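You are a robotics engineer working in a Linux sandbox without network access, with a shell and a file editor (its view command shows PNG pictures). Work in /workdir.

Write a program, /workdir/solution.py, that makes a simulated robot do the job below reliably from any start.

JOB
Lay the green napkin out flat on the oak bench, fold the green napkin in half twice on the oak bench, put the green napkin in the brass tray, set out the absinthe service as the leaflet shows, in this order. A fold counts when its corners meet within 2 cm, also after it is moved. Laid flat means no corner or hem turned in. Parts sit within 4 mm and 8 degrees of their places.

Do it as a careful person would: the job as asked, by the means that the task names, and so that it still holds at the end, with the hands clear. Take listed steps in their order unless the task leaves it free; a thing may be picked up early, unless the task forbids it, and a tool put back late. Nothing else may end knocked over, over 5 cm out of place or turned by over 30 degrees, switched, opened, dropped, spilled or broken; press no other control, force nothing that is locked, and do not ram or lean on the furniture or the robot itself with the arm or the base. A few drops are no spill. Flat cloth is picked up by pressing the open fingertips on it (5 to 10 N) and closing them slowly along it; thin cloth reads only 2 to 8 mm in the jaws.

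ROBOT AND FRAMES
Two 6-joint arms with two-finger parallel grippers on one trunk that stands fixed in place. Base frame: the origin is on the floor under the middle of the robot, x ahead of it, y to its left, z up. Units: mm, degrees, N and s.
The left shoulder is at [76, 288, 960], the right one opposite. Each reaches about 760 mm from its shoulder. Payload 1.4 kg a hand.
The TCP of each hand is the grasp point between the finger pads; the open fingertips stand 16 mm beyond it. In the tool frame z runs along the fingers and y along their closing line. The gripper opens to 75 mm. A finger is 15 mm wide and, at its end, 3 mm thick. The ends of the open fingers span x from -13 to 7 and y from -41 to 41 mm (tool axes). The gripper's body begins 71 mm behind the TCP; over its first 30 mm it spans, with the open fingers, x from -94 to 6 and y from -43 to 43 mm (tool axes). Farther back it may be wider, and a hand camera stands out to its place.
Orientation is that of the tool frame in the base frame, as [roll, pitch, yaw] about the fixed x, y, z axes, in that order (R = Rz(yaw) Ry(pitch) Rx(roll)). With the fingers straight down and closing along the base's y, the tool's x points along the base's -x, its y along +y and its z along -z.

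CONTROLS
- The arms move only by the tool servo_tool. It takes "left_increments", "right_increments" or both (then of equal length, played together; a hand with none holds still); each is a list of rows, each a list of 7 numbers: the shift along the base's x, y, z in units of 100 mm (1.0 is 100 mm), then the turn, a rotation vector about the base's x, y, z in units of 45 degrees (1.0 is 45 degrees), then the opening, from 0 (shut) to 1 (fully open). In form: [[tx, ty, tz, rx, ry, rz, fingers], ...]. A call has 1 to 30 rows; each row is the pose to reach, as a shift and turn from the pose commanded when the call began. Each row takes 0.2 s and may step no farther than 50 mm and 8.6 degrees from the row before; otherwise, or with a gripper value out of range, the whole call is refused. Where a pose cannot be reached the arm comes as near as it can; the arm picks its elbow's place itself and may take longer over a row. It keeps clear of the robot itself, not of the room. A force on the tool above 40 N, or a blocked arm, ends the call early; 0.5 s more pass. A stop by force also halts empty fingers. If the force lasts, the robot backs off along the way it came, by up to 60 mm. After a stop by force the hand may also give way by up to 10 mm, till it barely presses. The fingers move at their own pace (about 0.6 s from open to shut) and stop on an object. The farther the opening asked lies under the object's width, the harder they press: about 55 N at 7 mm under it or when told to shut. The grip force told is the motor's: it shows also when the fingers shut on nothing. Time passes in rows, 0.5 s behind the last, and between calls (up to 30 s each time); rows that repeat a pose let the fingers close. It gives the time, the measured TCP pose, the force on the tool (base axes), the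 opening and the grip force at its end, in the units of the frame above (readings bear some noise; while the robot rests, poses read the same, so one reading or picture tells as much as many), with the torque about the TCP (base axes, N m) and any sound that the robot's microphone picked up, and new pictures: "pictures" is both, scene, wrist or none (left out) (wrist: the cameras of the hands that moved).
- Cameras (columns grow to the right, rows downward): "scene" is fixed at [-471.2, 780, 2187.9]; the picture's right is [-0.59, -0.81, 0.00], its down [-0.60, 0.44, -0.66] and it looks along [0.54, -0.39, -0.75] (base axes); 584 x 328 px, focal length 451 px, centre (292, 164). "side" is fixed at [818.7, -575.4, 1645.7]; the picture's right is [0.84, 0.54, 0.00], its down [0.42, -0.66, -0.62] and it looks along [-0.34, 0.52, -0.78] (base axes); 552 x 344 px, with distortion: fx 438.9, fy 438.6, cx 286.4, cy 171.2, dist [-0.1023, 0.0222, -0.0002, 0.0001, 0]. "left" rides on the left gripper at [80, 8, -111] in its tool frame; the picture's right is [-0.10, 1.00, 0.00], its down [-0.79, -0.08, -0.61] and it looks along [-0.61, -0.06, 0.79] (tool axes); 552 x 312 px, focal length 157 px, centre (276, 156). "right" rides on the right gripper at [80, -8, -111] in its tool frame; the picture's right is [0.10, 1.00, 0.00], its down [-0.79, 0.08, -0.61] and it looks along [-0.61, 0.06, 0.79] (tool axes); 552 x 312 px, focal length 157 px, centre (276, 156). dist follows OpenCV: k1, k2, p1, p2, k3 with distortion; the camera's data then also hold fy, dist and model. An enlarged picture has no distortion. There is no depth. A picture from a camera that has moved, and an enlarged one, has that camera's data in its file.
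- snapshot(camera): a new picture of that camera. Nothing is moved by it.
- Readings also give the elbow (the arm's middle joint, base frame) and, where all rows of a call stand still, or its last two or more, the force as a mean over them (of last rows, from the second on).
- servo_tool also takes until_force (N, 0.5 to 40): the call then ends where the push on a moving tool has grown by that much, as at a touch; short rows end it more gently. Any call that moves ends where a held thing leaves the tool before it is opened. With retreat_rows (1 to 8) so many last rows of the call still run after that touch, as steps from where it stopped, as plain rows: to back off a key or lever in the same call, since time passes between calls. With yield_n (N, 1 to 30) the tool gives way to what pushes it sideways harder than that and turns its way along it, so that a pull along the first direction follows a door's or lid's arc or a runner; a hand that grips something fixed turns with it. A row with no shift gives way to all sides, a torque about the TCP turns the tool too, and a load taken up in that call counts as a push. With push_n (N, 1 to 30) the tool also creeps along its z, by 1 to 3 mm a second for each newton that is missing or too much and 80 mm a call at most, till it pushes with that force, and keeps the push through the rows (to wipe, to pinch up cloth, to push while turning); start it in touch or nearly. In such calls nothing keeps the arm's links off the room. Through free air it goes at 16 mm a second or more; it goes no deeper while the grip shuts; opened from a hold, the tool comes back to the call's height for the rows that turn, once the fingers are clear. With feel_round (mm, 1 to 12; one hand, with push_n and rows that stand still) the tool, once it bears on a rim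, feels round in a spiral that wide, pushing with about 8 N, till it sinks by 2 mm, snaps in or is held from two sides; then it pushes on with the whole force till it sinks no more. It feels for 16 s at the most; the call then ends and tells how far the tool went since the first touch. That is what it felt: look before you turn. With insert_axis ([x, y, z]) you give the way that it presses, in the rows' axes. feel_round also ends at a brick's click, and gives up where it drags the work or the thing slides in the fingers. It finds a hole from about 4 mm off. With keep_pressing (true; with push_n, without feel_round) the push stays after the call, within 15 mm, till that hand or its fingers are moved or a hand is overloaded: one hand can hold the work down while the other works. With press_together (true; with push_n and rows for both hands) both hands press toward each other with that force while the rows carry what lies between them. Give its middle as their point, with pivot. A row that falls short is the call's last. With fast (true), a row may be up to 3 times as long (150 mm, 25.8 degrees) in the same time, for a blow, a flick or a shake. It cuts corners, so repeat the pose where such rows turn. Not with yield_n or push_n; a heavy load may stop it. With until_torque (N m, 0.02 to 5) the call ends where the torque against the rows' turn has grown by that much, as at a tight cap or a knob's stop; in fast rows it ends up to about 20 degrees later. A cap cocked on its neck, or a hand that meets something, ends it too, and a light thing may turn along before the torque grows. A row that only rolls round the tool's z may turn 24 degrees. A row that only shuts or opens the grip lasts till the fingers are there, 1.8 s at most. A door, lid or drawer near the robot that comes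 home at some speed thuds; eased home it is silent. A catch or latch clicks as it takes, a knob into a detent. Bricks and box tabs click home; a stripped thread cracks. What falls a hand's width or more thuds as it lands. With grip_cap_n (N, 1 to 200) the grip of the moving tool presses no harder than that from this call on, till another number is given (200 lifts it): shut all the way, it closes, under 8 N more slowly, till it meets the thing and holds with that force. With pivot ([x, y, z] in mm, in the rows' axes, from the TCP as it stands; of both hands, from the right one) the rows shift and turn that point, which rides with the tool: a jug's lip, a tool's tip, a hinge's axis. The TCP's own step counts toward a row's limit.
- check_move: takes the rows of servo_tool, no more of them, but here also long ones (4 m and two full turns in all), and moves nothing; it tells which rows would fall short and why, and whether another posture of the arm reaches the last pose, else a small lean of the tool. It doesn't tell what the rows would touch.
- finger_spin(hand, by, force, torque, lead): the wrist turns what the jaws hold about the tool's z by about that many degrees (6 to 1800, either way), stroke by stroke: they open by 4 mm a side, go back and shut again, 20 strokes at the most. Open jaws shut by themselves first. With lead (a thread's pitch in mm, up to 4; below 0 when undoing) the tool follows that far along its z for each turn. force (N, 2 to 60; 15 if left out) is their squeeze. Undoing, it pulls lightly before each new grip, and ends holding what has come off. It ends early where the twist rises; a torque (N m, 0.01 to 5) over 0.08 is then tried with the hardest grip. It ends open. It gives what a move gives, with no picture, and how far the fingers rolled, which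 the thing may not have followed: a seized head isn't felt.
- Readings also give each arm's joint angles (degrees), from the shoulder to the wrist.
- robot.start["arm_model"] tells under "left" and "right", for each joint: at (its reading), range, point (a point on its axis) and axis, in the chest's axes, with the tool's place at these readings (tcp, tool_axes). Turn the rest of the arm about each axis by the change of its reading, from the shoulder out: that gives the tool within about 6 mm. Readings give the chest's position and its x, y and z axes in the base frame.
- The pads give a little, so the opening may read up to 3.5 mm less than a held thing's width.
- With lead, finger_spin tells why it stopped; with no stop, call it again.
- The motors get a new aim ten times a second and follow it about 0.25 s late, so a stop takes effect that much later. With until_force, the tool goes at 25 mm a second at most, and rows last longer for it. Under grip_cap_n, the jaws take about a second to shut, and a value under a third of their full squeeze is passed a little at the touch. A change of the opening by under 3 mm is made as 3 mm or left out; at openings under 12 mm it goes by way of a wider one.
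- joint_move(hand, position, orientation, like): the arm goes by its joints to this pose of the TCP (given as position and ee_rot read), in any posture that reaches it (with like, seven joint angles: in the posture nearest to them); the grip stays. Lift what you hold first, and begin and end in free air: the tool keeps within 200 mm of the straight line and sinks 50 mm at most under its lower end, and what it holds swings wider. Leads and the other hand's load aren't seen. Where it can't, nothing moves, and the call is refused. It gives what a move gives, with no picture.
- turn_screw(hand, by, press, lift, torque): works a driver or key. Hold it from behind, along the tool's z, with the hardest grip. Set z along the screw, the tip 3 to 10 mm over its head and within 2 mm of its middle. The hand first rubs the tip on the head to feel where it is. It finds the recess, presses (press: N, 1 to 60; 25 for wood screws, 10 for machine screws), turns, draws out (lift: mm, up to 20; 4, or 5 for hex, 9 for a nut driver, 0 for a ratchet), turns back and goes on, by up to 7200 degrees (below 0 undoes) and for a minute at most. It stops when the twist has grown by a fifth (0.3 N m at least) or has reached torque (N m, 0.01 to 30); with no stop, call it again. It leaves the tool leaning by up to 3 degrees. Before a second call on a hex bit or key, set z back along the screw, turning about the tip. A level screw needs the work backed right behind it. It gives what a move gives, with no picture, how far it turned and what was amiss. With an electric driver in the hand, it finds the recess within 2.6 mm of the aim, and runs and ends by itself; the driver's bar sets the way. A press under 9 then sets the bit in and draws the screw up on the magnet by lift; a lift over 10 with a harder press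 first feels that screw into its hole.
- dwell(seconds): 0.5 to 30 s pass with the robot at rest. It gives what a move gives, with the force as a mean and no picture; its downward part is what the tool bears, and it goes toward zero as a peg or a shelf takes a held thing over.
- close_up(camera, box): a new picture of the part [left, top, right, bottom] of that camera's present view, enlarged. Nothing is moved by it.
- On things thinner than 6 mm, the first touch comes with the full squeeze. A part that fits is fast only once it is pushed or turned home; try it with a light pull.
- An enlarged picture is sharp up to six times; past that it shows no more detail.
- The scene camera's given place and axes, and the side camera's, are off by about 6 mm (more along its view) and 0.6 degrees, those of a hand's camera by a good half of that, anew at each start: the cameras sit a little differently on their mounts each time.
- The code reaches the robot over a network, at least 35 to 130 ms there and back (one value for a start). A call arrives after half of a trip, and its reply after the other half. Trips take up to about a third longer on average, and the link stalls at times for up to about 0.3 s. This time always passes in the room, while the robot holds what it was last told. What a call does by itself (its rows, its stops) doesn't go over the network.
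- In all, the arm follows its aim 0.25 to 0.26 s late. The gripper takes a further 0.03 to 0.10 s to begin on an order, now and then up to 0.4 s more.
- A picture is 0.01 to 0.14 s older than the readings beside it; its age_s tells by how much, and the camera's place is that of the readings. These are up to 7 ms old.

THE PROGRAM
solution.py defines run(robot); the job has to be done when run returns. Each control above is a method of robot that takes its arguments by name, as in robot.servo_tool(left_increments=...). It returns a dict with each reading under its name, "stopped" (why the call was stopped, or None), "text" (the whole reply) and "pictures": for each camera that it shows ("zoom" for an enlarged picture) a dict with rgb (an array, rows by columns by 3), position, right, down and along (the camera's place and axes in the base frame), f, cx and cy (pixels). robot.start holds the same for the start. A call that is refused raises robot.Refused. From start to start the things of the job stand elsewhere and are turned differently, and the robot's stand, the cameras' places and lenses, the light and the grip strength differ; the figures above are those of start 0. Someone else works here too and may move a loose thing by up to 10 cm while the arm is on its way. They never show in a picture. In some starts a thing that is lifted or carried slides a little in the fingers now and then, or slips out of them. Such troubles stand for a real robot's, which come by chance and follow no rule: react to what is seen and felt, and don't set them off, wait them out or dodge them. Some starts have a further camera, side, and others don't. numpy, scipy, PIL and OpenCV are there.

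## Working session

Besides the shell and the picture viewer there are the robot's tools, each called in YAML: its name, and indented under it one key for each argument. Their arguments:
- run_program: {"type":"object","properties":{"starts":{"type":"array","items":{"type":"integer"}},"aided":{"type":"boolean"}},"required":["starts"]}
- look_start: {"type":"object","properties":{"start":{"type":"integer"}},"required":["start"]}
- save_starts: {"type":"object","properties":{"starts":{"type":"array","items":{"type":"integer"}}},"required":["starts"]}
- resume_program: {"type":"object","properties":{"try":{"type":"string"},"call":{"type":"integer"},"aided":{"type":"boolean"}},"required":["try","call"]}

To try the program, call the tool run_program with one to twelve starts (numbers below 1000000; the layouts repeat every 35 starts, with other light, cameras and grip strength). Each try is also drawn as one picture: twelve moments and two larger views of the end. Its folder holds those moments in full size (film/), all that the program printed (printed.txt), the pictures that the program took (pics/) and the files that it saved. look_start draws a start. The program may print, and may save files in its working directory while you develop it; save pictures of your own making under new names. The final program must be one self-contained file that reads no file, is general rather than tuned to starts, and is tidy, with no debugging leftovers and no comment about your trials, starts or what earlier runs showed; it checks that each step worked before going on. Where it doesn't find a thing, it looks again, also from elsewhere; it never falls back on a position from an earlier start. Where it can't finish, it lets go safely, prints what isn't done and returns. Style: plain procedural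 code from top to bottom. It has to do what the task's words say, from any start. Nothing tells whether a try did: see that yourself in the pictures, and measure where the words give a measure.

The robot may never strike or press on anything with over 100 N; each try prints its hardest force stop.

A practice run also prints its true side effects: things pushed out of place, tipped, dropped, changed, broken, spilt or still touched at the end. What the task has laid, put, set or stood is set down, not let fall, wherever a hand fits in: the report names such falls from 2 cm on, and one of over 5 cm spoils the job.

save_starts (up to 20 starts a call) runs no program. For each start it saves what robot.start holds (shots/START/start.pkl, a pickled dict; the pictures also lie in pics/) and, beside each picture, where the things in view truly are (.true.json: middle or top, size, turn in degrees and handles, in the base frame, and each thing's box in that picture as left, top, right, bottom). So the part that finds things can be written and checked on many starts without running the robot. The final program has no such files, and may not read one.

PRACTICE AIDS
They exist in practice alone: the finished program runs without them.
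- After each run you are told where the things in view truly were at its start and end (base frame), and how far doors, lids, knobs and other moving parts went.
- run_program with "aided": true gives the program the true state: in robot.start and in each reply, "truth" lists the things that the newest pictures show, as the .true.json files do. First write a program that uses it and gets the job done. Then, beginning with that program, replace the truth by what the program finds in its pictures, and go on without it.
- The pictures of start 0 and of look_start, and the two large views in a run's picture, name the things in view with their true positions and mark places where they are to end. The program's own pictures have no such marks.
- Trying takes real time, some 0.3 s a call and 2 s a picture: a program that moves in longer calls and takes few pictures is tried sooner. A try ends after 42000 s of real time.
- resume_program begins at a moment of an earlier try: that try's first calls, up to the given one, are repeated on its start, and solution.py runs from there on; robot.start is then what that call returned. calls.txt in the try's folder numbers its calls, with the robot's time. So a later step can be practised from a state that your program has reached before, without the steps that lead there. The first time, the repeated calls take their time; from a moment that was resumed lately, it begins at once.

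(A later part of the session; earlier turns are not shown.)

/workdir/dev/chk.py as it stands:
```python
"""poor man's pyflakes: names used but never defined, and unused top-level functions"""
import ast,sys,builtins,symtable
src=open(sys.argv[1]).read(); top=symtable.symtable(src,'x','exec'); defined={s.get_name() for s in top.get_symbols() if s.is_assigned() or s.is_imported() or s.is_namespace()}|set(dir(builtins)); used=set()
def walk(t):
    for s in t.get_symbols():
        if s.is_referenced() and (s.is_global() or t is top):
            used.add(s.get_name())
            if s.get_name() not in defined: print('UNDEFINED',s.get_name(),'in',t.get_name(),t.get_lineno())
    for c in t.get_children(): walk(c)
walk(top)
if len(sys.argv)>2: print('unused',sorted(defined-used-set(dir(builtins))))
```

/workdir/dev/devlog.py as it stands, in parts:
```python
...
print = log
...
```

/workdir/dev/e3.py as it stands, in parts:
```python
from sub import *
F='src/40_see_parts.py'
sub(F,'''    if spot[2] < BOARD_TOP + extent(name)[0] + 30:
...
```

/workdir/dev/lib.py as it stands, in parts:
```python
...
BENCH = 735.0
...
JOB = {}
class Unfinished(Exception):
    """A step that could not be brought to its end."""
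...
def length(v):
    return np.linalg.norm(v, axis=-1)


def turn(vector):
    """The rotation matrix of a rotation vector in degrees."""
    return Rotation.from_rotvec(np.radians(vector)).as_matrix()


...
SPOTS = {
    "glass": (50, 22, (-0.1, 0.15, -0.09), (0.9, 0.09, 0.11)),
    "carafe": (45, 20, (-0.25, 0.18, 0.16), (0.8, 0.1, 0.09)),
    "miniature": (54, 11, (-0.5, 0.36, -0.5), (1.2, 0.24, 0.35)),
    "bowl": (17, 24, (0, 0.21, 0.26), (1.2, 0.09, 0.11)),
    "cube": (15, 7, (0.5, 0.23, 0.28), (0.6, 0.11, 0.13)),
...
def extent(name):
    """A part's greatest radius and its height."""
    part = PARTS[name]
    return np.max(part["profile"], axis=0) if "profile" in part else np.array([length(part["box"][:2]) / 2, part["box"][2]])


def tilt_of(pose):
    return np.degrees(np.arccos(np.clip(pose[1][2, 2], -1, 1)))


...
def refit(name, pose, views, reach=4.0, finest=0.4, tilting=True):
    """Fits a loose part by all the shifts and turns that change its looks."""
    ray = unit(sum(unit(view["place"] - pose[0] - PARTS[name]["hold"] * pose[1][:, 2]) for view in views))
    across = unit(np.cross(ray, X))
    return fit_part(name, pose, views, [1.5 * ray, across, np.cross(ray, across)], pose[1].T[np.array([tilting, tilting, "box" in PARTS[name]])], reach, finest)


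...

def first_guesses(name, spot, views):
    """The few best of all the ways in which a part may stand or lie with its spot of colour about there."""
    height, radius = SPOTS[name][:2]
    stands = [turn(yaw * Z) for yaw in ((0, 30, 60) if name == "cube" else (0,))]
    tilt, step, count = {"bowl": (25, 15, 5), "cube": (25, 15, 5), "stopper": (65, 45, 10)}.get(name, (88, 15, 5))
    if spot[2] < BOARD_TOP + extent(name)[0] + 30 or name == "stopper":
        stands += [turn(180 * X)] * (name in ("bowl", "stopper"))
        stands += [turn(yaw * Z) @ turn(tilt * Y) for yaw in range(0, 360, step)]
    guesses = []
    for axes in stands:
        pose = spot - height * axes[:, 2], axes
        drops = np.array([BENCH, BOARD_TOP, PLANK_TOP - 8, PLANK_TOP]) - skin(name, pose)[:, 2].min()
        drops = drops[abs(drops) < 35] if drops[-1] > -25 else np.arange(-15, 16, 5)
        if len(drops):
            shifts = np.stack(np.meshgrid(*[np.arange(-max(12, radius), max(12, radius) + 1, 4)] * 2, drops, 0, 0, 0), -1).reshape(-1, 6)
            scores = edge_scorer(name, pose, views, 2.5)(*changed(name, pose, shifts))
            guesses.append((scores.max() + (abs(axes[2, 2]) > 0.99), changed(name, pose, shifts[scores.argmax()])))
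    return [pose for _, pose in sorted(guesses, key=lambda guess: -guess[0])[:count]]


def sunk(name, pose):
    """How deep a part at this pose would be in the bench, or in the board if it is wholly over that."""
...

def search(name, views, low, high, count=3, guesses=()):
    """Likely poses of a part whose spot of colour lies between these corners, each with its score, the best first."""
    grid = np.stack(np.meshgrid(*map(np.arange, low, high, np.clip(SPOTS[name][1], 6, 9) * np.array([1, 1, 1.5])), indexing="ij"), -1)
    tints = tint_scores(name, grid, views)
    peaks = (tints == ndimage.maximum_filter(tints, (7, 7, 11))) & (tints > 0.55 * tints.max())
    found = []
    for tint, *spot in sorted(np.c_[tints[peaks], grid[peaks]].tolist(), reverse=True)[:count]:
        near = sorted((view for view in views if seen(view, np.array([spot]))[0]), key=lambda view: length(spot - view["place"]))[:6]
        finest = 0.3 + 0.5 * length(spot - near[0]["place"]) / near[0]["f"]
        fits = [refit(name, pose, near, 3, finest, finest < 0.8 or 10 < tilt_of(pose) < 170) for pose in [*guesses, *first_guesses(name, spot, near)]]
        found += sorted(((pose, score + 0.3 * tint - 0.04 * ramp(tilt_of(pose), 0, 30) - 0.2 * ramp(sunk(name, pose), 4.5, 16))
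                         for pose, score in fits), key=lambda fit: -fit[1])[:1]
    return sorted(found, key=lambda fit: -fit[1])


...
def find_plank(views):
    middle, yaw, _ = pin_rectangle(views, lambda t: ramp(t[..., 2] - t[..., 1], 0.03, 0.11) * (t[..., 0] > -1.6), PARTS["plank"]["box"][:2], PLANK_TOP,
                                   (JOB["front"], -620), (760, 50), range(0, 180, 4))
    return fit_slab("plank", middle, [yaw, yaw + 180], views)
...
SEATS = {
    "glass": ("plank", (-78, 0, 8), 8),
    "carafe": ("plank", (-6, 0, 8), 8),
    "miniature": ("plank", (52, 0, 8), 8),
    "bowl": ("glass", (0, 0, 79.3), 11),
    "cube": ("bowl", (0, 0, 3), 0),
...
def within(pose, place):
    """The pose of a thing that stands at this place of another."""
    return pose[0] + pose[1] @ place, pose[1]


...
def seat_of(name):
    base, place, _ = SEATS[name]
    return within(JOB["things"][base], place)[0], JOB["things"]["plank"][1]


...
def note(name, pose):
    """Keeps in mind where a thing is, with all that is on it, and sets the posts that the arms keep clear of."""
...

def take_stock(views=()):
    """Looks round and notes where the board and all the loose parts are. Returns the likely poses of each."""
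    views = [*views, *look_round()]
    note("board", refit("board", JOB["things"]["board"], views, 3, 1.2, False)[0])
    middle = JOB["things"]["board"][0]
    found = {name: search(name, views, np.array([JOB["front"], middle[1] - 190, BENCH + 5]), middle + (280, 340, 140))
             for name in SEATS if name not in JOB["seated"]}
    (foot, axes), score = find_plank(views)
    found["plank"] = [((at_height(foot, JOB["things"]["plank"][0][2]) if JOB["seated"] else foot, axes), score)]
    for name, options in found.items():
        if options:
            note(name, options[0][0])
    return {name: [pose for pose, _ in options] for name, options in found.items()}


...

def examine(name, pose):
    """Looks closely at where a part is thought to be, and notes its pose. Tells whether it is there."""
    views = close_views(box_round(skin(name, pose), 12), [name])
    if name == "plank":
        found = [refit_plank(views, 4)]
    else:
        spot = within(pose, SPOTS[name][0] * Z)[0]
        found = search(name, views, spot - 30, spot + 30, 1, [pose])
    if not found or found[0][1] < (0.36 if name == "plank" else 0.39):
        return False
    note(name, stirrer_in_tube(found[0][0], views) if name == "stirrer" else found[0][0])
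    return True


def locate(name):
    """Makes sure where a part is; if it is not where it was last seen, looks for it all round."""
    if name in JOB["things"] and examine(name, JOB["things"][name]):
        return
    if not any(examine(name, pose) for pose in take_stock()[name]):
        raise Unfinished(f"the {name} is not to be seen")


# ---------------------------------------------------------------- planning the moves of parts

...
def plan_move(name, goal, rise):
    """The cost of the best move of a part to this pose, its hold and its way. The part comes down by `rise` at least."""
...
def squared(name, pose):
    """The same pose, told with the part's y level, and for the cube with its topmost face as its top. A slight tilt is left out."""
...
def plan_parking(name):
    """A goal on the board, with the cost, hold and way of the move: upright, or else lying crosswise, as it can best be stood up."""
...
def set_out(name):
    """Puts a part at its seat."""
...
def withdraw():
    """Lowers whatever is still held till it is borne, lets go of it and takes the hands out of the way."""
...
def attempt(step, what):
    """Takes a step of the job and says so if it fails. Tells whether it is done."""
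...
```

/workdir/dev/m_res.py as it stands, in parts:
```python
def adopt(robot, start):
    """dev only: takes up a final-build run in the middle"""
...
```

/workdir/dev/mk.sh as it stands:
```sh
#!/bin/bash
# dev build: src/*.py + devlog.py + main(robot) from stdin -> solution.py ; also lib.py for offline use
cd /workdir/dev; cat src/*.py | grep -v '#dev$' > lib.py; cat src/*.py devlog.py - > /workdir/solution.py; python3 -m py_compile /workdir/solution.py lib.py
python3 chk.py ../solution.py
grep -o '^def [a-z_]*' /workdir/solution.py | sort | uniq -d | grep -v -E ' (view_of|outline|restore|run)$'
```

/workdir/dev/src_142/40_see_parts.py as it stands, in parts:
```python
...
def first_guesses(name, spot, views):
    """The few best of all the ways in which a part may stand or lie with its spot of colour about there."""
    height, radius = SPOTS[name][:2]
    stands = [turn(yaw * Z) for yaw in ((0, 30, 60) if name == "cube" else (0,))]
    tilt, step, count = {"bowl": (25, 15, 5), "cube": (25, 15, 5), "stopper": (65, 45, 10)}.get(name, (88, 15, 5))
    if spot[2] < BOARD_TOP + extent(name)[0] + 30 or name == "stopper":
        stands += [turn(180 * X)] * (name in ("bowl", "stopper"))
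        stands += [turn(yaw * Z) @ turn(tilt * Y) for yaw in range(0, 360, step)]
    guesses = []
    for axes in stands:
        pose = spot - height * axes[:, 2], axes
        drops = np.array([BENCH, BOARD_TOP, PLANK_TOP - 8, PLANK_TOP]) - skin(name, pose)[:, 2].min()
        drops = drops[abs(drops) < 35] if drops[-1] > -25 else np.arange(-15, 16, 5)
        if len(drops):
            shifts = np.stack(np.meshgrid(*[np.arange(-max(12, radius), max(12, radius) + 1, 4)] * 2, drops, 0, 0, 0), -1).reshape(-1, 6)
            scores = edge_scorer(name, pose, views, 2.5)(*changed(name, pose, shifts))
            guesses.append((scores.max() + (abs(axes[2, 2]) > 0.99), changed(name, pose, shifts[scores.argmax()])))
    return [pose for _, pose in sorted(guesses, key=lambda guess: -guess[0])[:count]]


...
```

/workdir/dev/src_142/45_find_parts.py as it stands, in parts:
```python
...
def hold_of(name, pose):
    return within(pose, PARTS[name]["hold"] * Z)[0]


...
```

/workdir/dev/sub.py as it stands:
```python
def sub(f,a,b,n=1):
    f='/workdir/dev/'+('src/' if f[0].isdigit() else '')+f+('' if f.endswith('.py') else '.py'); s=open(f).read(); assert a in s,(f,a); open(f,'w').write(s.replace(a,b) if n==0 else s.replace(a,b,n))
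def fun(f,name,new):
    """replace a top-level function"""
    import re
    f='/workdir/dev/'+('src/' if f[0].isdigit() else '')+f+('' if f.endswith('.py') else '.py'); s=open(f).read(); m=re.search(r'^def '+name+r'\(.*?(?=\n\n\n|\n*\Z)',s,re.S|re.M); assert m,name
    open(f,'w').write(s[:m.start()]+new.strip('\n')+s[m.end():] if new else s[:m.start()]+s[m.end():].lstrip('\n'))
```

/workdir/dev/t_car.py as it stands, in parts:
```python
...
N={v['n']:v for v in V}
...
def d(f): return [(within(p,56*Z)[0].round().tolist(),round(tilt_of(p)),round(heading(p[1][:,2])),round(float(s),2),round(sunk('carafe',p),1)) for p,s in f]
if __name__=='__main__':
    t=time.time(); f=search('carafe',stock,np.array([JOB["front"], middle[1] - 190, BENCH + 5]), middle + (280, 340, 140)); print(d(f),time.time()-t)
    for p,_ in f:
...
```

View /workdir/view/z.png

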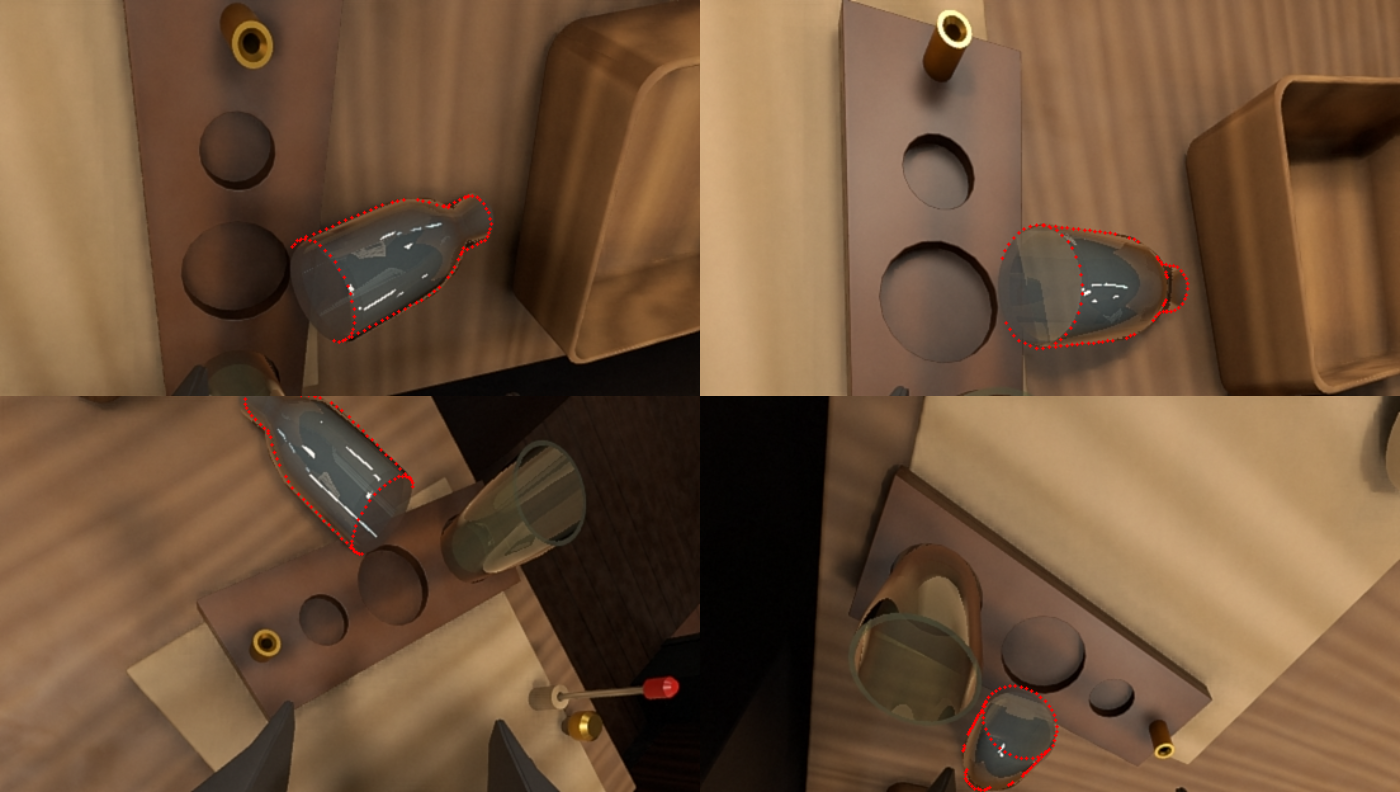

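```bash
cd /workdir/dev; cat > /tmp/e.py <<'EOF'
from sub import *
f='src/40_see_parts.py'
sub(f,'''def first_guesses(name, spot, views):
    """The few best of all the ways in which a part may stand or lie with its spot of colour about there."""
    height, radius = SPOTS[name][:2]
''','''def first_guesses(name, spot, views, propped):
    """The few best of all the ways in which a part may stand or lie with its spot of colour about there.

    A propped part lies with one end on an edge, and its colour may show best near its foot.
    """
    height, radius = SPOTS[name][:2]
    leans, heights = ((-21, 0, 21), (height, height / 3)) if propped else ((0,), (height,))
''')
sub(f,'''        stands += [turn(yaw * Z) @ turn(tilt * Y) for yaw in range(0, 360, step)]
    guesses = []
    for axes in stands:
        pose = spot - height * axes[:, 2], axes
''','''        stands += [turn(yaw * Z) @ turn((tilt + lean) * Y) for yaw in range(0, 360, step) for lean in leans]
    guesses = []
    for pose in ((spot - up * axes[:, 2], axes) for axes in stands for up in heights):
''')
sub(f,'''(abs(axes[2, 2]) > 0.99), changed''','''(abs(pose[1][2, 2]) > 0.99), changed''')
sub(f,'''[:count]]


def sunk''','''[:count * len(leans)]]


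def sunk''')
sub(f,'''def search(name, views, low, high, count=3, guesses=()):''','''def search(name, views, low, high, propped, count=3, guesses=()):''')
sub(f,'''*first_guesses(name, spot, near)]''','''*first_guesses(name, spot, near, propped)]''')
f='src/45_find_parts.py'
sub(f,'''def take_stock(views=()):
    """Looks round and notes where the board and all the loose parts are. Returns the likely poses of each."""''','''def take_stock(views=(), propped=None):
    """Looks round and notes where the board and all the loose parts are; one may be named as propped. Returns the likely poses of each."""''')
sub(f,'''middle + (280, 340, 140))''','''middle + (280, 340, 140), name == propped)''')
sub(f,'''def examine(name, pose):''','''def examine(name, pose, propped=False):''')
sub(f,'''spot + 30, 1, [pose])''','''spot + 30, propped, 1, [pose])''')
fun(f,'locate','''def locate(name):
    """Makes sure where a part is; if it is not where it was last seen, looks for it all round, and then again as for one that has fallen on an edge."""
    if name in JOB["things"] and examine(name, JOB["things"][name]):
        return
    for propped in (None, name):
        if any(examine(name, pose, name == propped) for pose in take_stock(propped=propped)[name]):
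            return
    raise Unfinished(f"the {name} is not to be seen")
''')
EOF
PYTHONPATH=. python3 /tmp/e.py; cp ../solution.py /tmp/keep.py; cat src/*.py | grep -v '#dev$' > lib.py; grep -n "search(" src/*.py; cat > t_car4.py <<'EOF'
from t_car import *
import lib
for prop in (False,True):
    t=time.time(); f=search('carafe',stock,np.array([JOB["front"], middle[1] - 190, BENCH + 5]), middle + (280, 340, 140),prop); print(d(f),time.time()-t)
vs=[N[569],N[571]]
p=[p for p,s in f if p[0][0]>500][0]; spot=within(p,45*Z)[0]
t=time.time(); g=search('carafe',vs,spot-30,spot+30,True,1,[p]); print(d(g),time.time()-t)
print('false ones:', d(search('carafe',[N[565],N[567]],np.array([285,-197,773.]),np.array([345,-137,833.]),True,1)), d(search('carafe',[N[549],N[551]],np.array([378,-318,760.]),np.array([438,-258,820.]),True,1)))
note('plank',find_plank(stock)[0]); JOB['seated']=['glass']; note('glass',seat_of('glass'))
for n in list(SEATS)[2:]: note(n,search(n,stock,np.array([JOB["front"], middle[1] - 190, BENCH + 5]), middle + (280, 340, 140),False)[0][0])
note('carafe',squared('carafe',g[0][0])); lib.refusal=lambda *a:0
print('seat',plan_move('carafe',seat_of('carafe'),44)[0])
for k in range(3):
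    goal,cost,hold,way=plan_parking('carafe')
    if hold is None: print('none'); break
    print('park',round(cost),goal[0].round(),round(tilt_of(goal)),'hold',hold[0].round(),'z',hold[1][:,2].round(2),'x',hold[1][:,0].round(2),'end',way[1][0].round(),way[1][1][:,2].round(2))
    note('carafe',goal)
    if tilt_of(goal)<30: break
EOF
timeout 500 python3 t_car4.py
```

```text
src/40_see_parts.py:213:def search(name, views, low, high, propped, count=3, guesses=()):
src/45_find_parts.py:84:    found = {name: search(name, views, np.array([JOB["front"], middle[1] - 190, BENCH + 5]), middle + (280, 340, 140), name == propped)
src/45_find_parts.py:138:        found = search(name, views, spot - 30, spot + 30, propped, 1, [pose])
[([315.0, -167.0, 814.0], 0, 0, 0.38, np.float64(-14.2)), ([542.0, -265.0, 767.0], 86, 131, 0.32, np.float64(-2.6)), ([449.0, -329.0, 865.0], 0, 0, 0.23, np.float64(-65.2))] 1.221665620803833
[([592.0, -294.0, 765.0], 111, -1, 0.41, np.float64(1.4)), ([315.0, -167.0, 814.0], 0, 0, 0.38, np.float64(-14.2)), ([449.0, -329.0, 865.0], 0, 0, 0.23, np.float64(-65.2))] 4.702404975891113
[([591.0, -294.0, 764.0], 112, 1, 0.49, np.float64(4.5))] 1.5327799320220947
false ones: [([323.0, -132.0, 785.0], 54, 76, 0.33, np.float64(1.8))] [([365.0, -314.0, 802.0], 4, 18, 0.16, np.float64(-1.1))]
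seat inf
park 228 [ 389. -274.  765.] 90 hold [ 628. -293.  751.] z [ 0.47  0.01 -0.89] x [-0.89 -0.01 -0.47] end [ 389. -179.  808.] [ 0.    0.77 -0.64]
park 22 [ 377. -287.  739.] 0 hold [ 389. -169.  774.] z [-0.   -0.5  -0.87] x [-0.   -0.87  0.5 ] end [ 371. -293.  883.] [ 0.61  0.61 -0.5 ]
```

save_starts:
  starts: [1144]

```text
shots/1144: start.pkl, pics/000_scene.true.json, pics/000_right.true.json, pics/000_left.true.json, pics/000_side.true.json
```

```bash
cd /workdir/dev; cat m_all.py; grep -n "^def run" -A32 devlog.py; cat > m_tmp.py <<'EOF'
def main(robot):
    adopt(robot, 1144)
    for name in ('glass', 'carafe'):
        attempt(lambda: set_out(name), name)
    withdraw()
EOF
cat m_res.py m_tmp.py | ./mk.sh
```

```text
def main(robot):
    wake(robot); JOB['side'] = 'side' in robot.start['pictures']; JOB['fixed'] = robot.log[0][3]; JOB['limit'] = 2400; JOB['jaws'] = True
    get_bearings(); mark('cal')
    for step in (clear_bench, stow_napkin, return_tray, set_out_service):
        try: step()
        except (Unfinished, robot.Refused) as e: say('NOT', step.__name__, e, end='; ')
        except Exception: log(traceback.format_exc()); say(traceback.format_exc()[-200:])
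        withdraw(); mark(step.__name__)
        if step is return_tray: say('HOME', spread(spy('home', JOB['home'][0], 180)), end='; ')
    spy_('end', JOB['things']['plank'][0], 200); log('FINAL', *[n[:4] + true_miss(n) for n in SEATS]); say('seated', len(JOB['seated']))
52:def run(robot):
53-    robot = Logged(robot); JOB['robot'] = robot
54-    try:
55-        main(robot)
56-    except Exception:
57-        log(traceback.format_exc()); say(traceback.format_exc()[-300:])
58-    finally:
59-        dump()
60-def desc(h, p, R): return f"{h} lean {np.degrees(np.arccos(min(1, -R[2,2]))):.0f} body->{heading(-R[:,2]):.0f} cam->{heading(R[:,0]):.0f} q={joints(h,p,R).round()}"
61-POSTS0 = [(250, -170, 32, 834), (414, -181, 30, 856), (400, -279, 18, 824)] + [(519 + (y + 259) * -.01, y + 9, 45, 790) for y in (-185, -235, -285, -335)]
62-
63-_outline = outline
64-def outline(views, *a, **k):
65-    sh = _outline(views, *a, **k); low, high, cell = (170, JOB.get('lane', 125) - 300), (720, JOB.get('lane', 125) + 280), 1.5
66-    g = level_grid(low, high, cell, BENCH + 1)
67-    im = sum(np.clip(sample(v['rgb'], project(v, g)) * 1.2, 0, 255) * seen(v, g)[..., None] for v in views) / np.maximum(sum(seen(v, g) * 1. for v in views), 1)[..., None]
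68-    im = im.astype(np.uint8)[::-1, ::-1].copy(); px = lambda p: (int((high[1] - p[1]) / cell), int((high[0] - p[0]) / cell)); tag = f"#{JOB['robot'].n}"
69-    if sh is not None:
70-        for p, gp in zip(*sh): cv2.circle(im, px(p), 0, (0, 0, 255) if gp < 3 else (0, 255, 255) if gp < 6 else (255, 255, 0) if gp < 12 else (255, 0, 0), -1)
71-        for c in flat_corners(sh):
72-            cv2.line(im, px(c['tip']), px(c['tip'] + 30 * along(c['inward'])), (255, 255, 255), 1); cv2.putText(im, f"{c['fault']:.1f}", px(c['tip']), 0, .45, (255, 255, 255), 1)
73-        tag += f' area {area(sh[0]) / 370 ** 2:.2f}'
74-    t = JOB['robot'].truth.get('green napkin')
75-    if t:
76-        for k, c in enumerate(t['own_corners']): cv2.circle(im, px(mine(c) if JOB.get('mine') else c), 3, (255, 0, 255), 1); cv2.putText(im, f"{k}:{c[2] - 736:.0f}", np.add(px(c), (5, 14)), 0, .4, (255, 0, 255), 1)
77-    cv2.putText(im, tag, (3, 14), 0, .45, (255, 255, 0), 1); cv2.imwrite(f"o{JOB['robot'].n:04d}.png", im[..., ::-1])
78-    return sh
79-def variant():
80-    """dev only: pops the next variant from a queue file"""
81-    import fcntl
82-    with open('/workdir/dev/queue.txt', 'r+') as f:
83-        fcntl.flock(f, fcntl.LOCK_EX); lines = f.read().strip().split('\n'); f.seek(0); f.truncate(); f.write('\n'.join(lines[1:]))
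84-    print('VARIANT', lines[0], time.strftime('%H:%M:%S')); return eval('dict(' + lines[0] + ')')
```

resume_program:
  try: "142_start1144"
  call: 523
  aided: true

```text
start 1144: the program ran to its end; ended at 1646 s after 217 calls; force stops 0; side effects: none; picture: runs/144_start1144/film.png
truly, at the start (base frame, mm): green napkin middle [499.0, 104.0, 758.0], its own corners [[436.0, 115.0, 736.0], [488.0, -4.0, 736.0], [492.0, 109.0, 806.0], [510.0, 226.0, 736.0]], 18% lying open; oak bench top [587.0, 220.0, 735.0], turned -90.0 degrees; linen tray top [430.0, 465.0, 739.0], turned -79.0 degrees; walnut serving plank middle [513.0, -288.0, 766.0], turned 81.0 degrees; reservoir glass middle [405.0, -132.0, 789.0], turned -125.0 degrees; small carafe middle [408.0, -288.0, 800.0], turned -160.0 degrees; absinthe miniature middle [234.0, -296.0, 784.0], turned 57.0 degrees; dripper bowl middle [323.0, -166.0, 756.0], turned -92.0 degrees; absinthe sugar cube middle [252.0, -164.0, 752.0], turned -126.0 degrees; carafe stopper middle [316.0, -378.0, 759.0], turned 35.0 degrees; stirrer middle [360.0, -365.0, 803.0], turned -92.0 degrees; absinthe board middle [394.0, -254.0, 753.0], turned -92.0 degrees; brass tray middle [430.0, 465.0, 746.0], turned -79.0 degrees
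truly, at the end (base frame, mm): green napkin middle [405.0, 478.0, 741.0], its own corners [[351.0, 375.0, 744.0], [345.0, 363.0, 740.0], [343.0, 362.0, 745.0], [342.0, 371.0, 744.0]], 27% lying open; oak bench top [587.0, 220.0, 735.0], turned -90.0 degrees; linen tray top [410.0, 473.0, 739.0], turned -75.0 degrees; walnut serving plank middle [513.0, -288.0, 766.0], turned 81.0 degrees; reservoir glass middle [500.0, -364.0, 797.0], turned -118.0 degrees; small carafe middle [598.0, -294.0, 769.0], turned -44.0 degrees; absinthe miniature middle [234.0, -296.0, 784.0], turned 57.0 degrees; dripper bowl middle [323.0, -166.0, 756.0], turned -92.0 degrees; absinthe sugar cube middle [252.0, -164.0, 752.0], turned -126.0 degrees; carafe stopper middle [316.0, -378.0, 759.0], turned 35.0 degrees; stirrer middle [360.0, -364.0, 803.0], turned -92.0 degrees; absinthe board middle [394.0, -254.0, 753.0], turned -92.0 degrees; brass tray middle [410.0, 473.0, 746.0], turned -75.0 degrees
```

```bash
cd /workdir/dev; ls ../runs/144_start1144 | head -50; grep -v "^   !" ../runs/144_start1144/log.txt | cut -c1-260 | tail -40
```

```text
calls.txt
dev.txt
film
film.png
k000.jpg
k001.jpg
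k002.jpg
k003.jpg
k004.jpg
k005.jpg
k006.jpg
k007.jpg
k008.jpg
k009.jpg
k010.jpg
k011.jpg
k012.jpg
k013.jpg
k014.jpg
k015.jpg
k016.jpg
k017.jpg
k018.jpg
k019.jpg
k020.jpg
k021.jpg
k022.jpg
k023.jpg
k024.jpg
k025.jpg
k026.jpg
k027.jpg
k028.jpg
k029.jpg
k030.jpg
k031.jpg
k032.jpg
k033.jpg
k034.jpg
k035.jpg
k036.jpg
k037.jpg
k038.jpg
k039.jpg
k040.jpg
k041.jpg
k042.jpg
k043.jpg
k044.jpg
k045.jpggrep: ../runs/144_start1144/log.txt: No such file or directory
```

```bash
cd /workdir/dev; grep -v "^   !" ../runs/144_start1144/dev.txt | cut -c1-240 | head -60
```

```text
   renewed left [-0.02 -0.02  0.05 -0.03 -0.09 -0.01]
   renewed right [-0.04 -0.   -0.1   0.07 -0.09 -0.02]
stock glas [-6.   0.7 -0.7] t0/0 [0.56] cara [-281.4  130.8   53.1] t0/114 [0.37, 0.31, 0.17] mini [-6.9  2.1 -1.1] t0/0 [0.69] bowl [-6.   3.4 -1.8] t0/0 [0.81, 0.42] cube [-7.3  2.7 -4.4] t0/0 [0.56, 0.35] stop [-6.8  0.8 -1.2] t0/0 [0.71
   tray [399. 475. 757.] 14.5 0.5
examine plank [-7.   1.3 -0.2] t0/0 0.50
examine glass [-7.2  0.1  0.2] t1/0 0.61
seated? glass [-2.   0.4 -1. ] 1.0 0.49
   TRUE glass end [-1  1  0]t0
examine carafe [-284.5  130.9   33.6] t1/114 0.46
== plan carafe 1 right lean 10 body->-135 cam->-135 q=[ 29.   9. 123.  38.  87. -16.] right lean 10 body->-129 cam->-129 q=[  2.  40.  66.  67.  82. -49.] 906
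   seen [ 3.2 -0.8  0. ] 0.22
shut #78 t=1361.8 right p=[ 313.5 -168.9  856.9] miss=[ 0.6 -1.2 -0.1] r=0.3 F=[-0.6, 1.2, 0.2] open=0.0 gf=40.0
open #79 t=1363.3 right p=[ 313.6 -169.   856.8] miss=[ 0.6 -1.3 -0.1] r=0.3 F=[-0.9, 1.0, 1.0] open=10.0 gf=0.1
examine plank [-7.2  1.1 -0.2] t0/0 0.50
examine carafe [-283.3  130.6   30.1] t3/114 0.41
== plan carafe 1 right lean 10 body->-135 cam->-135 q=[ 28.  10. 123.  38.  87. -16.] right lean 10 body->-129 cam->-129 q=[  2.  40.  66.  67.  82. -49.] 906
   seen [2.  2.9 0. ] 0.22
shut #97 t=1401.5 right p=[ 312.9 -167.1  853.5] miss=[ 0.  -1.1  0.1] r=0.2 F=[0.4, 0.5, 0.6] open=0.0 gf=25.1
open #98 t=1403.1 right p=[ 312.9 -167.1  853.4] miss=[ 0.  -1.2  0. ] r=0.2 F=[-0.4, 0.0, 0.8] open=10.0 gf=0.1
examine plank [-7.   1.3 -0.2] t0/0 0.50
examine carafe [-283.3  130.7   29.4] t2/114 0.42
== plan carafe 1 right lean 10 body->-135 cam->-135 q=[ 29.  10. 123.  37.  87. -16.] right lean 10 body->-129 cam->-129 q=[  2.  40.  66.  67.  82. -49.] 906
   seen [2.8 1.8 0. ] 0.23
shut #114 t=1435.7 right p=[ 312.5 -165.5  851.5] miss=[-1.   0.9 -1.2] r=0.3 F=[0.0, -0.9, 0.2] open=0.0 gf=26.0
open #115 t=1437.3 right p=[ 312.5 -165.4  851.5] miss=[-1.1  1.  -1.2] r=0.3 F=[0.2, -0.2, 0.4] open=10.0 gf=0.1
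examine plank [-7.2  1.3 -0.2] t0/0 0.49
examine carafe [-282.9  130.7   29.2] t3/114 0.41
== plan carafe 1 right lean 10 body->-135 cam->-135 q=[ 28.  10. 123.  37.  87. -16.] right lean 10 body->-129 cam->-129 q=[  2.  40.  66.  67.  82. -48.] 906
   seen [2.6 1.8 0. ] 0.22
shut #131 t=1469.8 right p=[ 314.  -166.5  851.9] miss=[-0.1  0.2 -0.5] r=0.3 F=[0.2, 0.5, 0.6] open=0.0 gf=29.4
open #132 t=1471.3 right p=[ 314.1 -166.5  852. ] miss=[-0.1  0.2 -0.5] r=0.3 F=[-0.3, 0.7, 0.2] open=10.0 gf=0.0
examine plank [-7.1  1.4 -0.2] t0/0 0.50
examine carafe [-283.   130.8   29.3] t2/114 0.41
== plan carafe 1 right lean 10 body->-135 cam->-135 q=[ 28.  10. 123.  37.  87. -16.] right lean 10 body->-129 cam->-129 q=[  2.  40.  66.  67.  82. -49.] 906
   seen [2.2 1.6 0. ] 0.23
shut #149 t=1506.5 right p=[ 314.4 -168.3  851.2] miss=[ 0.6 -1.7 -1.4] r=0.5 F=[-0.2, 0.2, 0.5] open=0.0 gf=9.7
open #150 t=1508.1 right p=[ 314.5 -168.4  851.2] miss=[ 0.7 -1.8 -1.4] r=0.6 F=[-0.4, 0.1, 0.5] open=10.0 gf=0.0
examine plank [-7.4  1.2 -0.2] t0/0 0.50
examine carafe [-282.9  130.6   29.9] t2/114 0.42
== plan carafe 1 right lean 10 body->-135 cam->-135 q=[ 28.  10. 123.  38.  87. -16.] right lean 10 body->-129 cam->-129 q=[  2.  40.  66.  67.  82. -49.] 906
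   seen [2.6 0.8 0. ] 0.23
shut #166 t=1541.1 right p=[ 313.8 -166.9  852.6] miss=[-0.2  0.7 -0.6] r=0.1 F=[-0.1, 0.3, 0.6] open=0.0 gf=26.6
open #167 t=1542.6 right p=[ 313.8 -166.9  852.6] miss=[-0.1  0.7 -0.6] r=0.4 F=[-0.2, -0.3, 0.1] open=10.0 gf=0.0
examine plank [-7.   1.  -0.2] t0/0 0.51
examine carafe [-283.1  130.6   30.2] t3/114 0.41
== plan carafe 1 right lean 10 body->-135 cam->-135 q=[ 28.  10. 123.  38.  87. -16.] right lean 10 body->-129 cam->-129 q=[  2.  40.  66.  67.  82. -49.] 906
   seen [2.4 2.  0. ] 0.22
shut #183 t=1575.3 right p=[ 313.9 -167.1  853.2] miss=[ 0.1 -0.3 -0.2] r=0.4 F=[0.4, 0.1, 1.3] open=0.0 gf=26.1
open #184 t=1576.8 right p=[ 313.8 -167.2  853.1] miss=[ 0.1 -0.3 -0.3] r=0.5 F=[0.5, -0.1, 1.4] open=10.0 gf=0.1
examine plank [-7.1  1.2 -0.2] t0/0 0.51
examine carafe [-282.9  130.4   29.5] t3/114 0.41
== plan carafe 1 right lean 10 body->-135 cam->-135 q=[ 28.  10. 123.  37.  87. -16.] right lean 10 body->-129 cam->-129 q=[  2.  40.  66.  67.  82. -49.] 906
   seen [1.4 3.5 0. ] 0.21
open #198 t=1605.4 right p=[ 312.7 -168.7  887.4] miss=[1.  0.2 1. ] r=0.5 F=[0.4, 1.1, 0.9] open=50.8 gf=0.0
examine plank [-7.2  1.3 -0.2] t0/0 0.50
examine carafe [-283.1  130.3   29.8] t3/114 0.42
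== plan carafe 1 right lean 10 body->-135 cam->-135 q=[ 28.  10. 123.  38.  87. -16.] right lean 10 body->-129 cam->-129 q=[  2.  40.  66.  67.  82. -48.] 906
   seen [2. 4. 0.] 0.22
open #212 t=1633.5 right p=[ 311.8 -168.6  887.7] miss=[0.5 0.8 1. ] r=0.3 F=[0.5, 1.0, 0.8] open=51.0 gf=0.0
Not done: carafe (the carafe did not go into its seat).
```

```bash
cd /workdir/dev; cat > /tmp/e.py <<'EOF'
from sub import *
f='src/45_find_parts.py'
sub(f,'''def take_stock(views=(), propped=None):
    """Looks round and notes where the board and all the loose parts are; one may be named as propped. Returns the likely poses of each."""''','''def take_stock(views=(), lost=None):
    """Looks round and notes where the board and all the loose parts are; a lost one may lie propped. Returns the likely poses of each."""''')
sub(f,'''(280, 340, 140), name == propped)''','''(280, 340, 140), name == lost)''')
sub(f,'''def examine(name, pose, propped=False):''','''def mistaken(name, pose, score, views):
    """Tells whether another loose part was last seen right where this one seems to be, and fits the views better."""
    spot, things = within(pose, SPOTS[name][0] * Z)[0], JOB["things"]
    return any(refit(other, things[other], views, 3)[1] > score for other in SEATS.keys() & things.keys() - {name, *JOB["seated"]}
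               if length((hold_of(other, things[other]) - spot)[:2]) < extent(name)[0])


def examine(name, pose, propped=False):''')
sub(f,'''        found = search(name, views, spot - 30, spot + 30, propped, 1, [pose])''','''        found = [fit for fit in search(name, views, spot - 30, spot + 30, propped, 1, [pose]) if not mistaken(name, *fit, views)]''')
fun(f,'locate','''def locate(name):
    """Makes sure where a part is; if it is not where it was last seen, looks for it all round."""
    if name in JOB["things"] and examine(name, JOB["things"][name]):
        return
    if not any(examine(name, pose, propped=True) for pose in take_stock(lost=name)[name]):
        raise Unfinished(f"the {name} is not to be seen")
''')
EOF
PYTHONPATH=. python3 /tmp/e.py; sed -i 's/for other in SEATS.keys() & things.keys() - {name, \*JOB\["seated"\]}/for other in (SEATS.keys() \& things.keys()) - {name, *JOB["seated"]}/' src/45_find_parts.py; cat > m_tmp.py <<'EOF'
def main(robot):
    global locate
    adopt(robot, 1144); JOB['seated'] = ['glass']; note('glass', seat_of('glass')); t0, plain = time.time(), locate
    def locate(name):
        if time.time() - t0 > 780: raise Unfinished('time')
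        plain(name)
    attempt(lambda: set_out('carafe'), 'carafe')
    withdraw()
EOF
cat m_res.py m_tmp.py | ./mk.sh; grep -n "def mistaken" -A24 src/45_find_parts.py; cat > t_car5.py <<'EOF'
from t_car import *
low,high=np.array([JOB["front"], middle[1] - 190, BENCH + 5]), middle + (280, 340, 140)
note('plank',find_plank(stock)[0])
for n in SEATS: note(n,search(n,stock,low,high,False)[0][0])
vs=[N[565],N[567]]; p=JOB['things']['carafe']; spot=within(p,45*Z)[0]
f=search('carafe',vs,spot-30,spot+30,False,1,[p]); print(d(f), mistaken('carafe',*f[0],vs), refit('bowl',JOB['things']['bowl'],vs,3)[1])
p=JOB['things']['bowl']; spot=within(p,17*Z)[0]
f=search('bowl',vs,spot-30,spot+30,False,1,[p]); print(f[0][1], mistaken('bowl',*f[0],vs))
for n in SEATS:
    t=time.time(); print(n,[[(hold_of(n,p).round().tolist(),round(tilt_of(p)),round(float(s),2)) for p,s in search(n,stock,low,high,k)[:1]] for k in (False,True)],round(time.time()-t))
EOF
timeout 200 python3 t_car5.py
```

```text
131:def mistaken(name, pose, score, views):
132-    """Tells whether another loose part was last seen right where this one seems to be, and fits the views better."""
133-    spot, things = within(pose, SPOTS[name][0] * Z)[0], JOB["things"]
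134-    return any(refit(other, things[other], views, 3)[1] > score for other in (SEATS.keys() & things.keys()) - {name, *JOB["seated"]}
135-               if length((hold_of(other, things[other]) - spot)[:2]) < extent(name)[0])
136-
137-
138-def examine(name, pose, propped=False):
139-    """Looks closely at where a part is thought to be, and notes its pose. Tells whether it is there."""
140-    views = close_views(box_round(skin(name, pose), 12), [name])
141-    if name == "plank":
142-        found = [refit_plank(views, 4)]
143-    else:
144-        spot = within(pose, SPOTS[name][0] * Z)[0]
145-        found = [fit for fit in search(name, views, spot - 30, spot + 30, propped, 1, [pose]) if not mistaken(name, *fit, views)]
146-    log('examine', name, *[f"{off(name, p)} {s:.2f}" for p, s in found])  #dev
147-    if not found or found[0][1] < (0.36 if name == "plank" else 0.39):
148-        sketch(views, {name: p for p, s in found})  #dev
149-        return False
150-    note(name, stirrer_in_tube(found[0][0], views) if name == "stirrer" else found[0][0])
151-    sketch(views, {name: JOB['things'][name]})  #dev
152-    return True
153-
154-
155-def locate(name):
[([316.0, -165.0, 807.0], 5, -49, 0.38, np.float64(-5.0))] True 0.5978729451196039
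0.8056030196935765 False
glass [[([496.0, -364.0, 820.0], 0, 0.54)], [([496.0, -364.0, 820.0], 0, 0.54)]] 5
carafe [[([315.0, -167.0, 861.0], 0, 0.38)], [([636.0, -294.0, 749.0], 111, 0.41)]] 7
miniature [[([227.0, -295.0, 818.0], 0, 0.63)], [([227.0, -295.0, 818.0], 0, 0.63)]] 0
bowl [[([316.0, -164.0, 758.0], 0, 0.76)], [([316.0, -163.0, 760.0], 4, 0.77)]] 10
cube [[([244.0, -161.0, 752.0], 0, 0.52)], [([244.0, -162.0, 753.0], 4, 0.53)]] 3
stopper [[([308.0, -378.0, 764.0], 0, 0.63)], [([308.0, -378.0, 764.0], 0, 0.63)]] 2
stirrer [[([353.0, -364.0, 852.0], 0, 0.59)], [([353.0, -364.0, 852.0], 0, 0.59)]] 0
```

```bash
cd /workdir/dev; cat > /tmp/e.py <<'EOF'
from sub import *
f='src/40_see_parts.py'
sub(f,'''    leans, heights = ((-21, 0, 21), (height, height / 3)) if propped else ((0,), (height,))
''','')
sub(f,'''.get(name, (88, 15, 5))
''','''.get(name, (88, 15, 5))
    leans, heights = ((-21, 0, 21), (height, height / 3)) if propped and tilt > 80 else ((0,), (height,))
''')
sub(f,'''    A propped part lies with one end on an edge, and its colour may show best near its foot.''','''    A long part that is propped lies with one end on an edge, and its colour may then show best near its foot.''')
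EOF
PYTHONPATH=. python3 /tmp/e.py; grep -n "def first_guesses" -A24 src/40_see_parts.py; cat m_res.py m_tmp.py | ./mk.sh
```

```text
183:def first_guesses(name, spot, views, propped):
184-    """The few best of all the ways in which a part may stand or lie with its spot of colour about there.
185-
186-    A long part that is propped lies with one end on an edge, and its colour may then show best near its foot.
187-    """
188-    height, radius = SPOTS[name][:2]
189-    stands = [turn(yaw * Z) for yaw in ((0, 30, 60) if name == "cube" else (0,))]
190-    tilt, step, count = {"bowl": (25, 15, 5), "cube": (25, 15, 5), "stopper": (65, 45, 10)}.get(name, (88, 15, 5))
191-    leans, heights = ((-21, 0, 21), (height, height / 3)) if propped and tilt > 80 else ((0,), (height,))
192-    if spot[2] < BOARD_TOP + extent(name)[0] + 30 or name == "stopper":
193-        stands += [turn(180 * X)] * (name in ("bowl", "stopper"))
194-        stands += [turn(yaw * Z) @ turn((tilt + lean) * Y) for yaw in range(0, 360, step) for lean in leans]
195-    guesses = []
196-    for pose in ((spot - up * axes[:, 2], axes) for axes in stands for up in heights):
197-        drops = np.array([BENCH, BOARD_TOP, PLANK_TOP - 8, PLANK_TOP]) - skin(name, pose)[:, 2].min()
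198-        drops = drops[abs(drops) < 35] if drops[-1] > -25 else np.arange(-15, 16, 5)
199-        if len(drops):
200-            shifts = np.stack(np.meshgrid(*[np.arange(-max(12, radius), max(12, radius) + 1, 4)] * 2, drops, 0, 0, 0), -1).reshape(-1, 6)
201-            scores = edge_scorer(name, pose, views, 2.5)(*changed(name, pose, shifts))
202-            guesses.append((scores.max() + (abs(pose[1][2, 2]) > 0.99), changed(name, pose, shifts[scores.argmax()])))
203-    return [pose for _, pose in sorted(guesses, key=lambda guess: -guess[0])[:count * len(leans)]]
204-
205-
206-def sunk(name, pose):
207-    """How deep a part at this pose would be in the bench, or in the board if it is wholly over that."""
```

resume_program:
  try: "142_start1144"
  call: 523
  aided: true

```text
start 1144: the program ran to its end; ended at 1526 s after 169 calls; force stops 1, the hardest at 41 N; side effects: none; picture: runs/145_start1144/film.png
truly, at the start (base frame, mm): green napkin middle [499.0, 104.0, 758.0], its own corners [[436.0, 115.0, 736.0], [488.0, -4.0, 736.0], [492.0, 109.0, 806.0], [510.0, 226.0, 736.0]], 18% lying open; oak bench top [587.0, 220.0, 735.0], turned -90.0 degrees; linen tray top [430.0, 465.0, 739.0], turned -79.0 degrees; walnut serving plank middle [513.0, -288.0, 766.0], turned 81.0 degrees; reservoir glass middle [405.0, -132.0, 789.0], turned -125.0 degrees; small carafe middle [408.0, -288.0, 800.0], turned -160.0 degrees; absinthe miniature middle [234.0, -296.0, 784.0], turned 57.0 degrees; dripper bowl middle [323.0, -166.0, 756.0], turned -92.0 degrees; absinthe sugar cube middle [252.0, -164.0, 752.0], turned -126.0 degrees; carafe stopper middle [316.0, -378.0, 759.0], turned 35.0 degrees; stirrer middle [360.0,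 -365.0, 803.0], turned -92.0 degrees; absinthe board middle [394.0, -254.0, 753.0], turned -92.0 degrees; brass tray middle [430.0, 465.0, 746.0], turned -79.0 degrees
truly, at the end (base frame, mm): green napkin middle [405.0, 478.0, 741.0], its own corners [[351.0, 375.0, 744.0], [345.0, 363.0, 740.0], [343.0, 362.0, 745.0], [342.0, 371.0, 744.0]], 27% lying open; oak bench top [587.0, 220.0, 735.0], turned -90.0 degrees; linen tray top [410.0, 473.0, 739.0], turned -75.0 degrees; walnut serving plank middle [513.0, -288.0, 766.0], turned 81.0 degrees; reservoir glass middle [500.0, -364.0, 797.0], turned -118.0 degrees; small carafe middle [511.0, -293.0, 808.0], turned -95.0 degrees; absinthe miniature middle [234.0, -296.0, 784.0], turned 57.0 degrees; dripper bowl middle [323.0, -166.0, 756.0], turned -92.0 degrees; absinthe sugar cube middle [252.0, -164.0, 752.0], turned -126.0 degrees; carafe stopper middle [316.0, -378.0, 759.0], turned 35.0 degrees; stirrer middle [360.0, -364.0, 803.0], turned -92.0 degrees; absinthe board middle [394.0, -254.0, 753.0], turned -92.0 degrees; brass tray middle [410.0, 473.0, 746.0], turned -75.0 degrees
```

```bash
cd /workdir/dev; cut -c1-250 ../runs/145_start1144/dev.txt | head -70; awk 'NF>4' ../runs/145_start1144/calls.txt | tail
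```

```text
   renewed left [-0.02 -0.02  0.05 -0.03 -0.09 -0.01]
   renewed right [-0.04 -0.   -0.1   0.07 -0.09 -0.02]
examine carafe [-319.6  139.     2.1] t73/114 0.49
== plan carafe 42 right lean 13 body->167 cam->167 q=[ 42.   7. 144.  21. 101.  54.] right lean 60 body->111 cam->-69 q=[ 24.  45.  88.  52. 150. -84.] 905
== park carafe 28 [ 413. -348.  742.] 0 right lean 3 body->167 cam->167 q=[ 36.  12. 138.  27.  93.  49.] right lean 70 body->105 cam->-75 q=[ 22.  39. 113.  46. 159. -70.]
   seen [-8.5  2.7  0. ] 0.15
open #16 t=1223.1 right p=[ 230.5 -144.8  831.5] miss=[-0.6 -0.6  0.2] r=0.3 F=[-0.4, -1.0, 0.4] open=60.5 gf=0.0
examine plank [-8.5  1.1  0.3] t0/0 0.48
examine carafe
stock cara [-2.5  1.6 -3. ] t111/114 [0.41, 0.38, 0.29] mini [-7.1  1.8 -1.1] t0/0 [0.63] bowl [-6.2  2.6 -4.8] t0/0 [0.77, 0.45, 0.29] cube [-7.2  2.  -4.4] t5/0 [0.54, 0.36] stop [-7.6  1.2 -0.5] t0/0 [0.75] stir [-6.3  1.1 -1.5] t0/0 [0.58] plan [
examine carafe [-8.3  0.4 -4.2] t112/114 0.50
== plan carafe 999
== park carafe 213 [ 389. -273.  766.] 90 right lean 28 body->-179 cam->-179 q=[ 1. 64. 60. 28. 90. -0.] right lean 50 body->-90 cam->-90 q=[  4.  21. 117.  37.  40. -84.]
!! call 43 stopped in row 18 (right hand): the force on the tool passed its limit at 41 N (the readings are from after the stop); the commanded pose is now the measured one []
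   renewed right [ 0.47 -0.97  0.95 -0.08  1.32 -1.01]
   seen [1.4 1.4 0. ] 0.4
!! call 54 stopped in row 2 (right hand): the held thing left the tool; the commanded pose is now the measured one []
shut #55 t=1317.7 right p=[ 633.7 -290.7  756.1] miss=[ 0.9 -0.8  1. ] r=0.3 F=[-1.9, -0.8, 0.4] open=25.4 gf=29.7
   renewed right [-0.44 -1.96 -1.01  1.3  -0.53  0.47]
   held [-1.4 -0.5 -2.8] 0.38 [-7.1  2.6 -1.7] t91/92
open #67 t=1338.6 right p=[ 387.9 -173.2  773.9] miss=[ 0.3 -0.1 -0.1] r=0.2 F=[0.3, 0.0, 0.8] open=34.3 gf=0.1
examine plank [-7.   3.2  0.3] t0/0 0.52
examine carafe [-6.3  0.9 -1.4] t88/91 0.43
== plan carafe 21 right lean 28 body->92 cam->-88 q=[ 37.  51.  90.  57. 113. -51.] right lean 60 body->-99 cam->-99 q=[ -16.   46.   70.   76.   31. -103.] 900
== park carafe 22 [ 376. -287.  740.] 0 right lean 28 body->92 cam->-88 q=[ 37.  51.  90.  57. 113. -51.] right lean 60 body->-120 cam->-120 q=[-22.   6. 133.  27.  31. -74.]
   seen [-1.2  1.8  0. ] 0.42
shut #83 t=1371.7 right p=[ 382.3 -168.3  776.3] miss=[-1.6  0.9 -1.2] r=0.2 F=[0.6, 0.0, 1.1] open=25.7 gf=34.1
   held [ 1.8  0.1 -1.8] 0.42 [-7.2  2.6 -4.1] t2/2
open #94 t=1392.0 right p=[ 372.6 -292.1  845.3] miss=[-0.2  0.2 -0.3] r=0.2 F=[-0.5, -0.8, 0.4] open=34.6 gf=0.2
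examine plank [-7.   3.   0.3] t0/0 0.50
examine carafe [-6.6  2.8 -1.2] t1/0 0.65
== plan carafe 1 right lean 10 body->-135 cam->-135 q=[  4.  16. 116.  41.  83. -41.] right lean 10 body->-129 cam->-129 q=[  2.  40.  66.  67.  83. -48.] 906
   seen [-1.   0.6  0. ] 0.45
shut #110 t=1421.4 right p=[ 373.1 -287.3  852.9] miss=[ 0.2  0.7 -0.3] r=0.2 F=[0.8, -0.7, 1.5] open=24.6 gf=30.2
   held [-0.3  0.   0.1] 0.55 [-6.2  2.9 -2. ] t0/0
   base [-0.8  0.2  0. ] 0.48 [-7.8  3.3  0.3] t0/0
   hover [ 1.1 -2.5  0. ] 0.4
   hover [0.4 0.8 0. ] 0.2
   hover [ 0.8 -1.2  0. ] 0.3
   hover [-0.4  1.1  0. ] 0.2
   hover [-0.3  1.3  0. ] 0.2
   hover [-0.   1.5  0. ] 0.2
   hover [-0.3 -0.4  0. ] 0.1
   TRUE carafe hover [-1  1 15]t0
   down [-1.7 -0.4  7.5] [2.0, -0.4, 9.0]
   TRUE carafe down [-4  1 10]t0
   held [ 0.3  0.4 -0.1] 0.52 [-6.6  2.  -1.8] t0/0
   base [-0.  -0.2  0. ] 0.47 [-7.8  3.   0.3] t0/0
   hover [0.7 0.4 0. ] 0.3
   hover [0.2 0.1 0. ] 0.2
   TRUE carafe hover [-1  1 16]t0
   down [ 0.   0.  -1.7] [0.2, -0.3, 0.0]
   TRUE carafe down [-1  1  0]t0
open #160 t=1509.1 right p=[ 501.6 -294.7  858.7] miss=[-0.4 -0.3 -1.6] r=0.3 F=[0.0, -0.9, 0.8] open=33.5 gf=0.0
seated? carafe [ 0.6  0.4 -1.2] 0.0 0.49
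   TRUE carafe end [-1  1  0]t0
```

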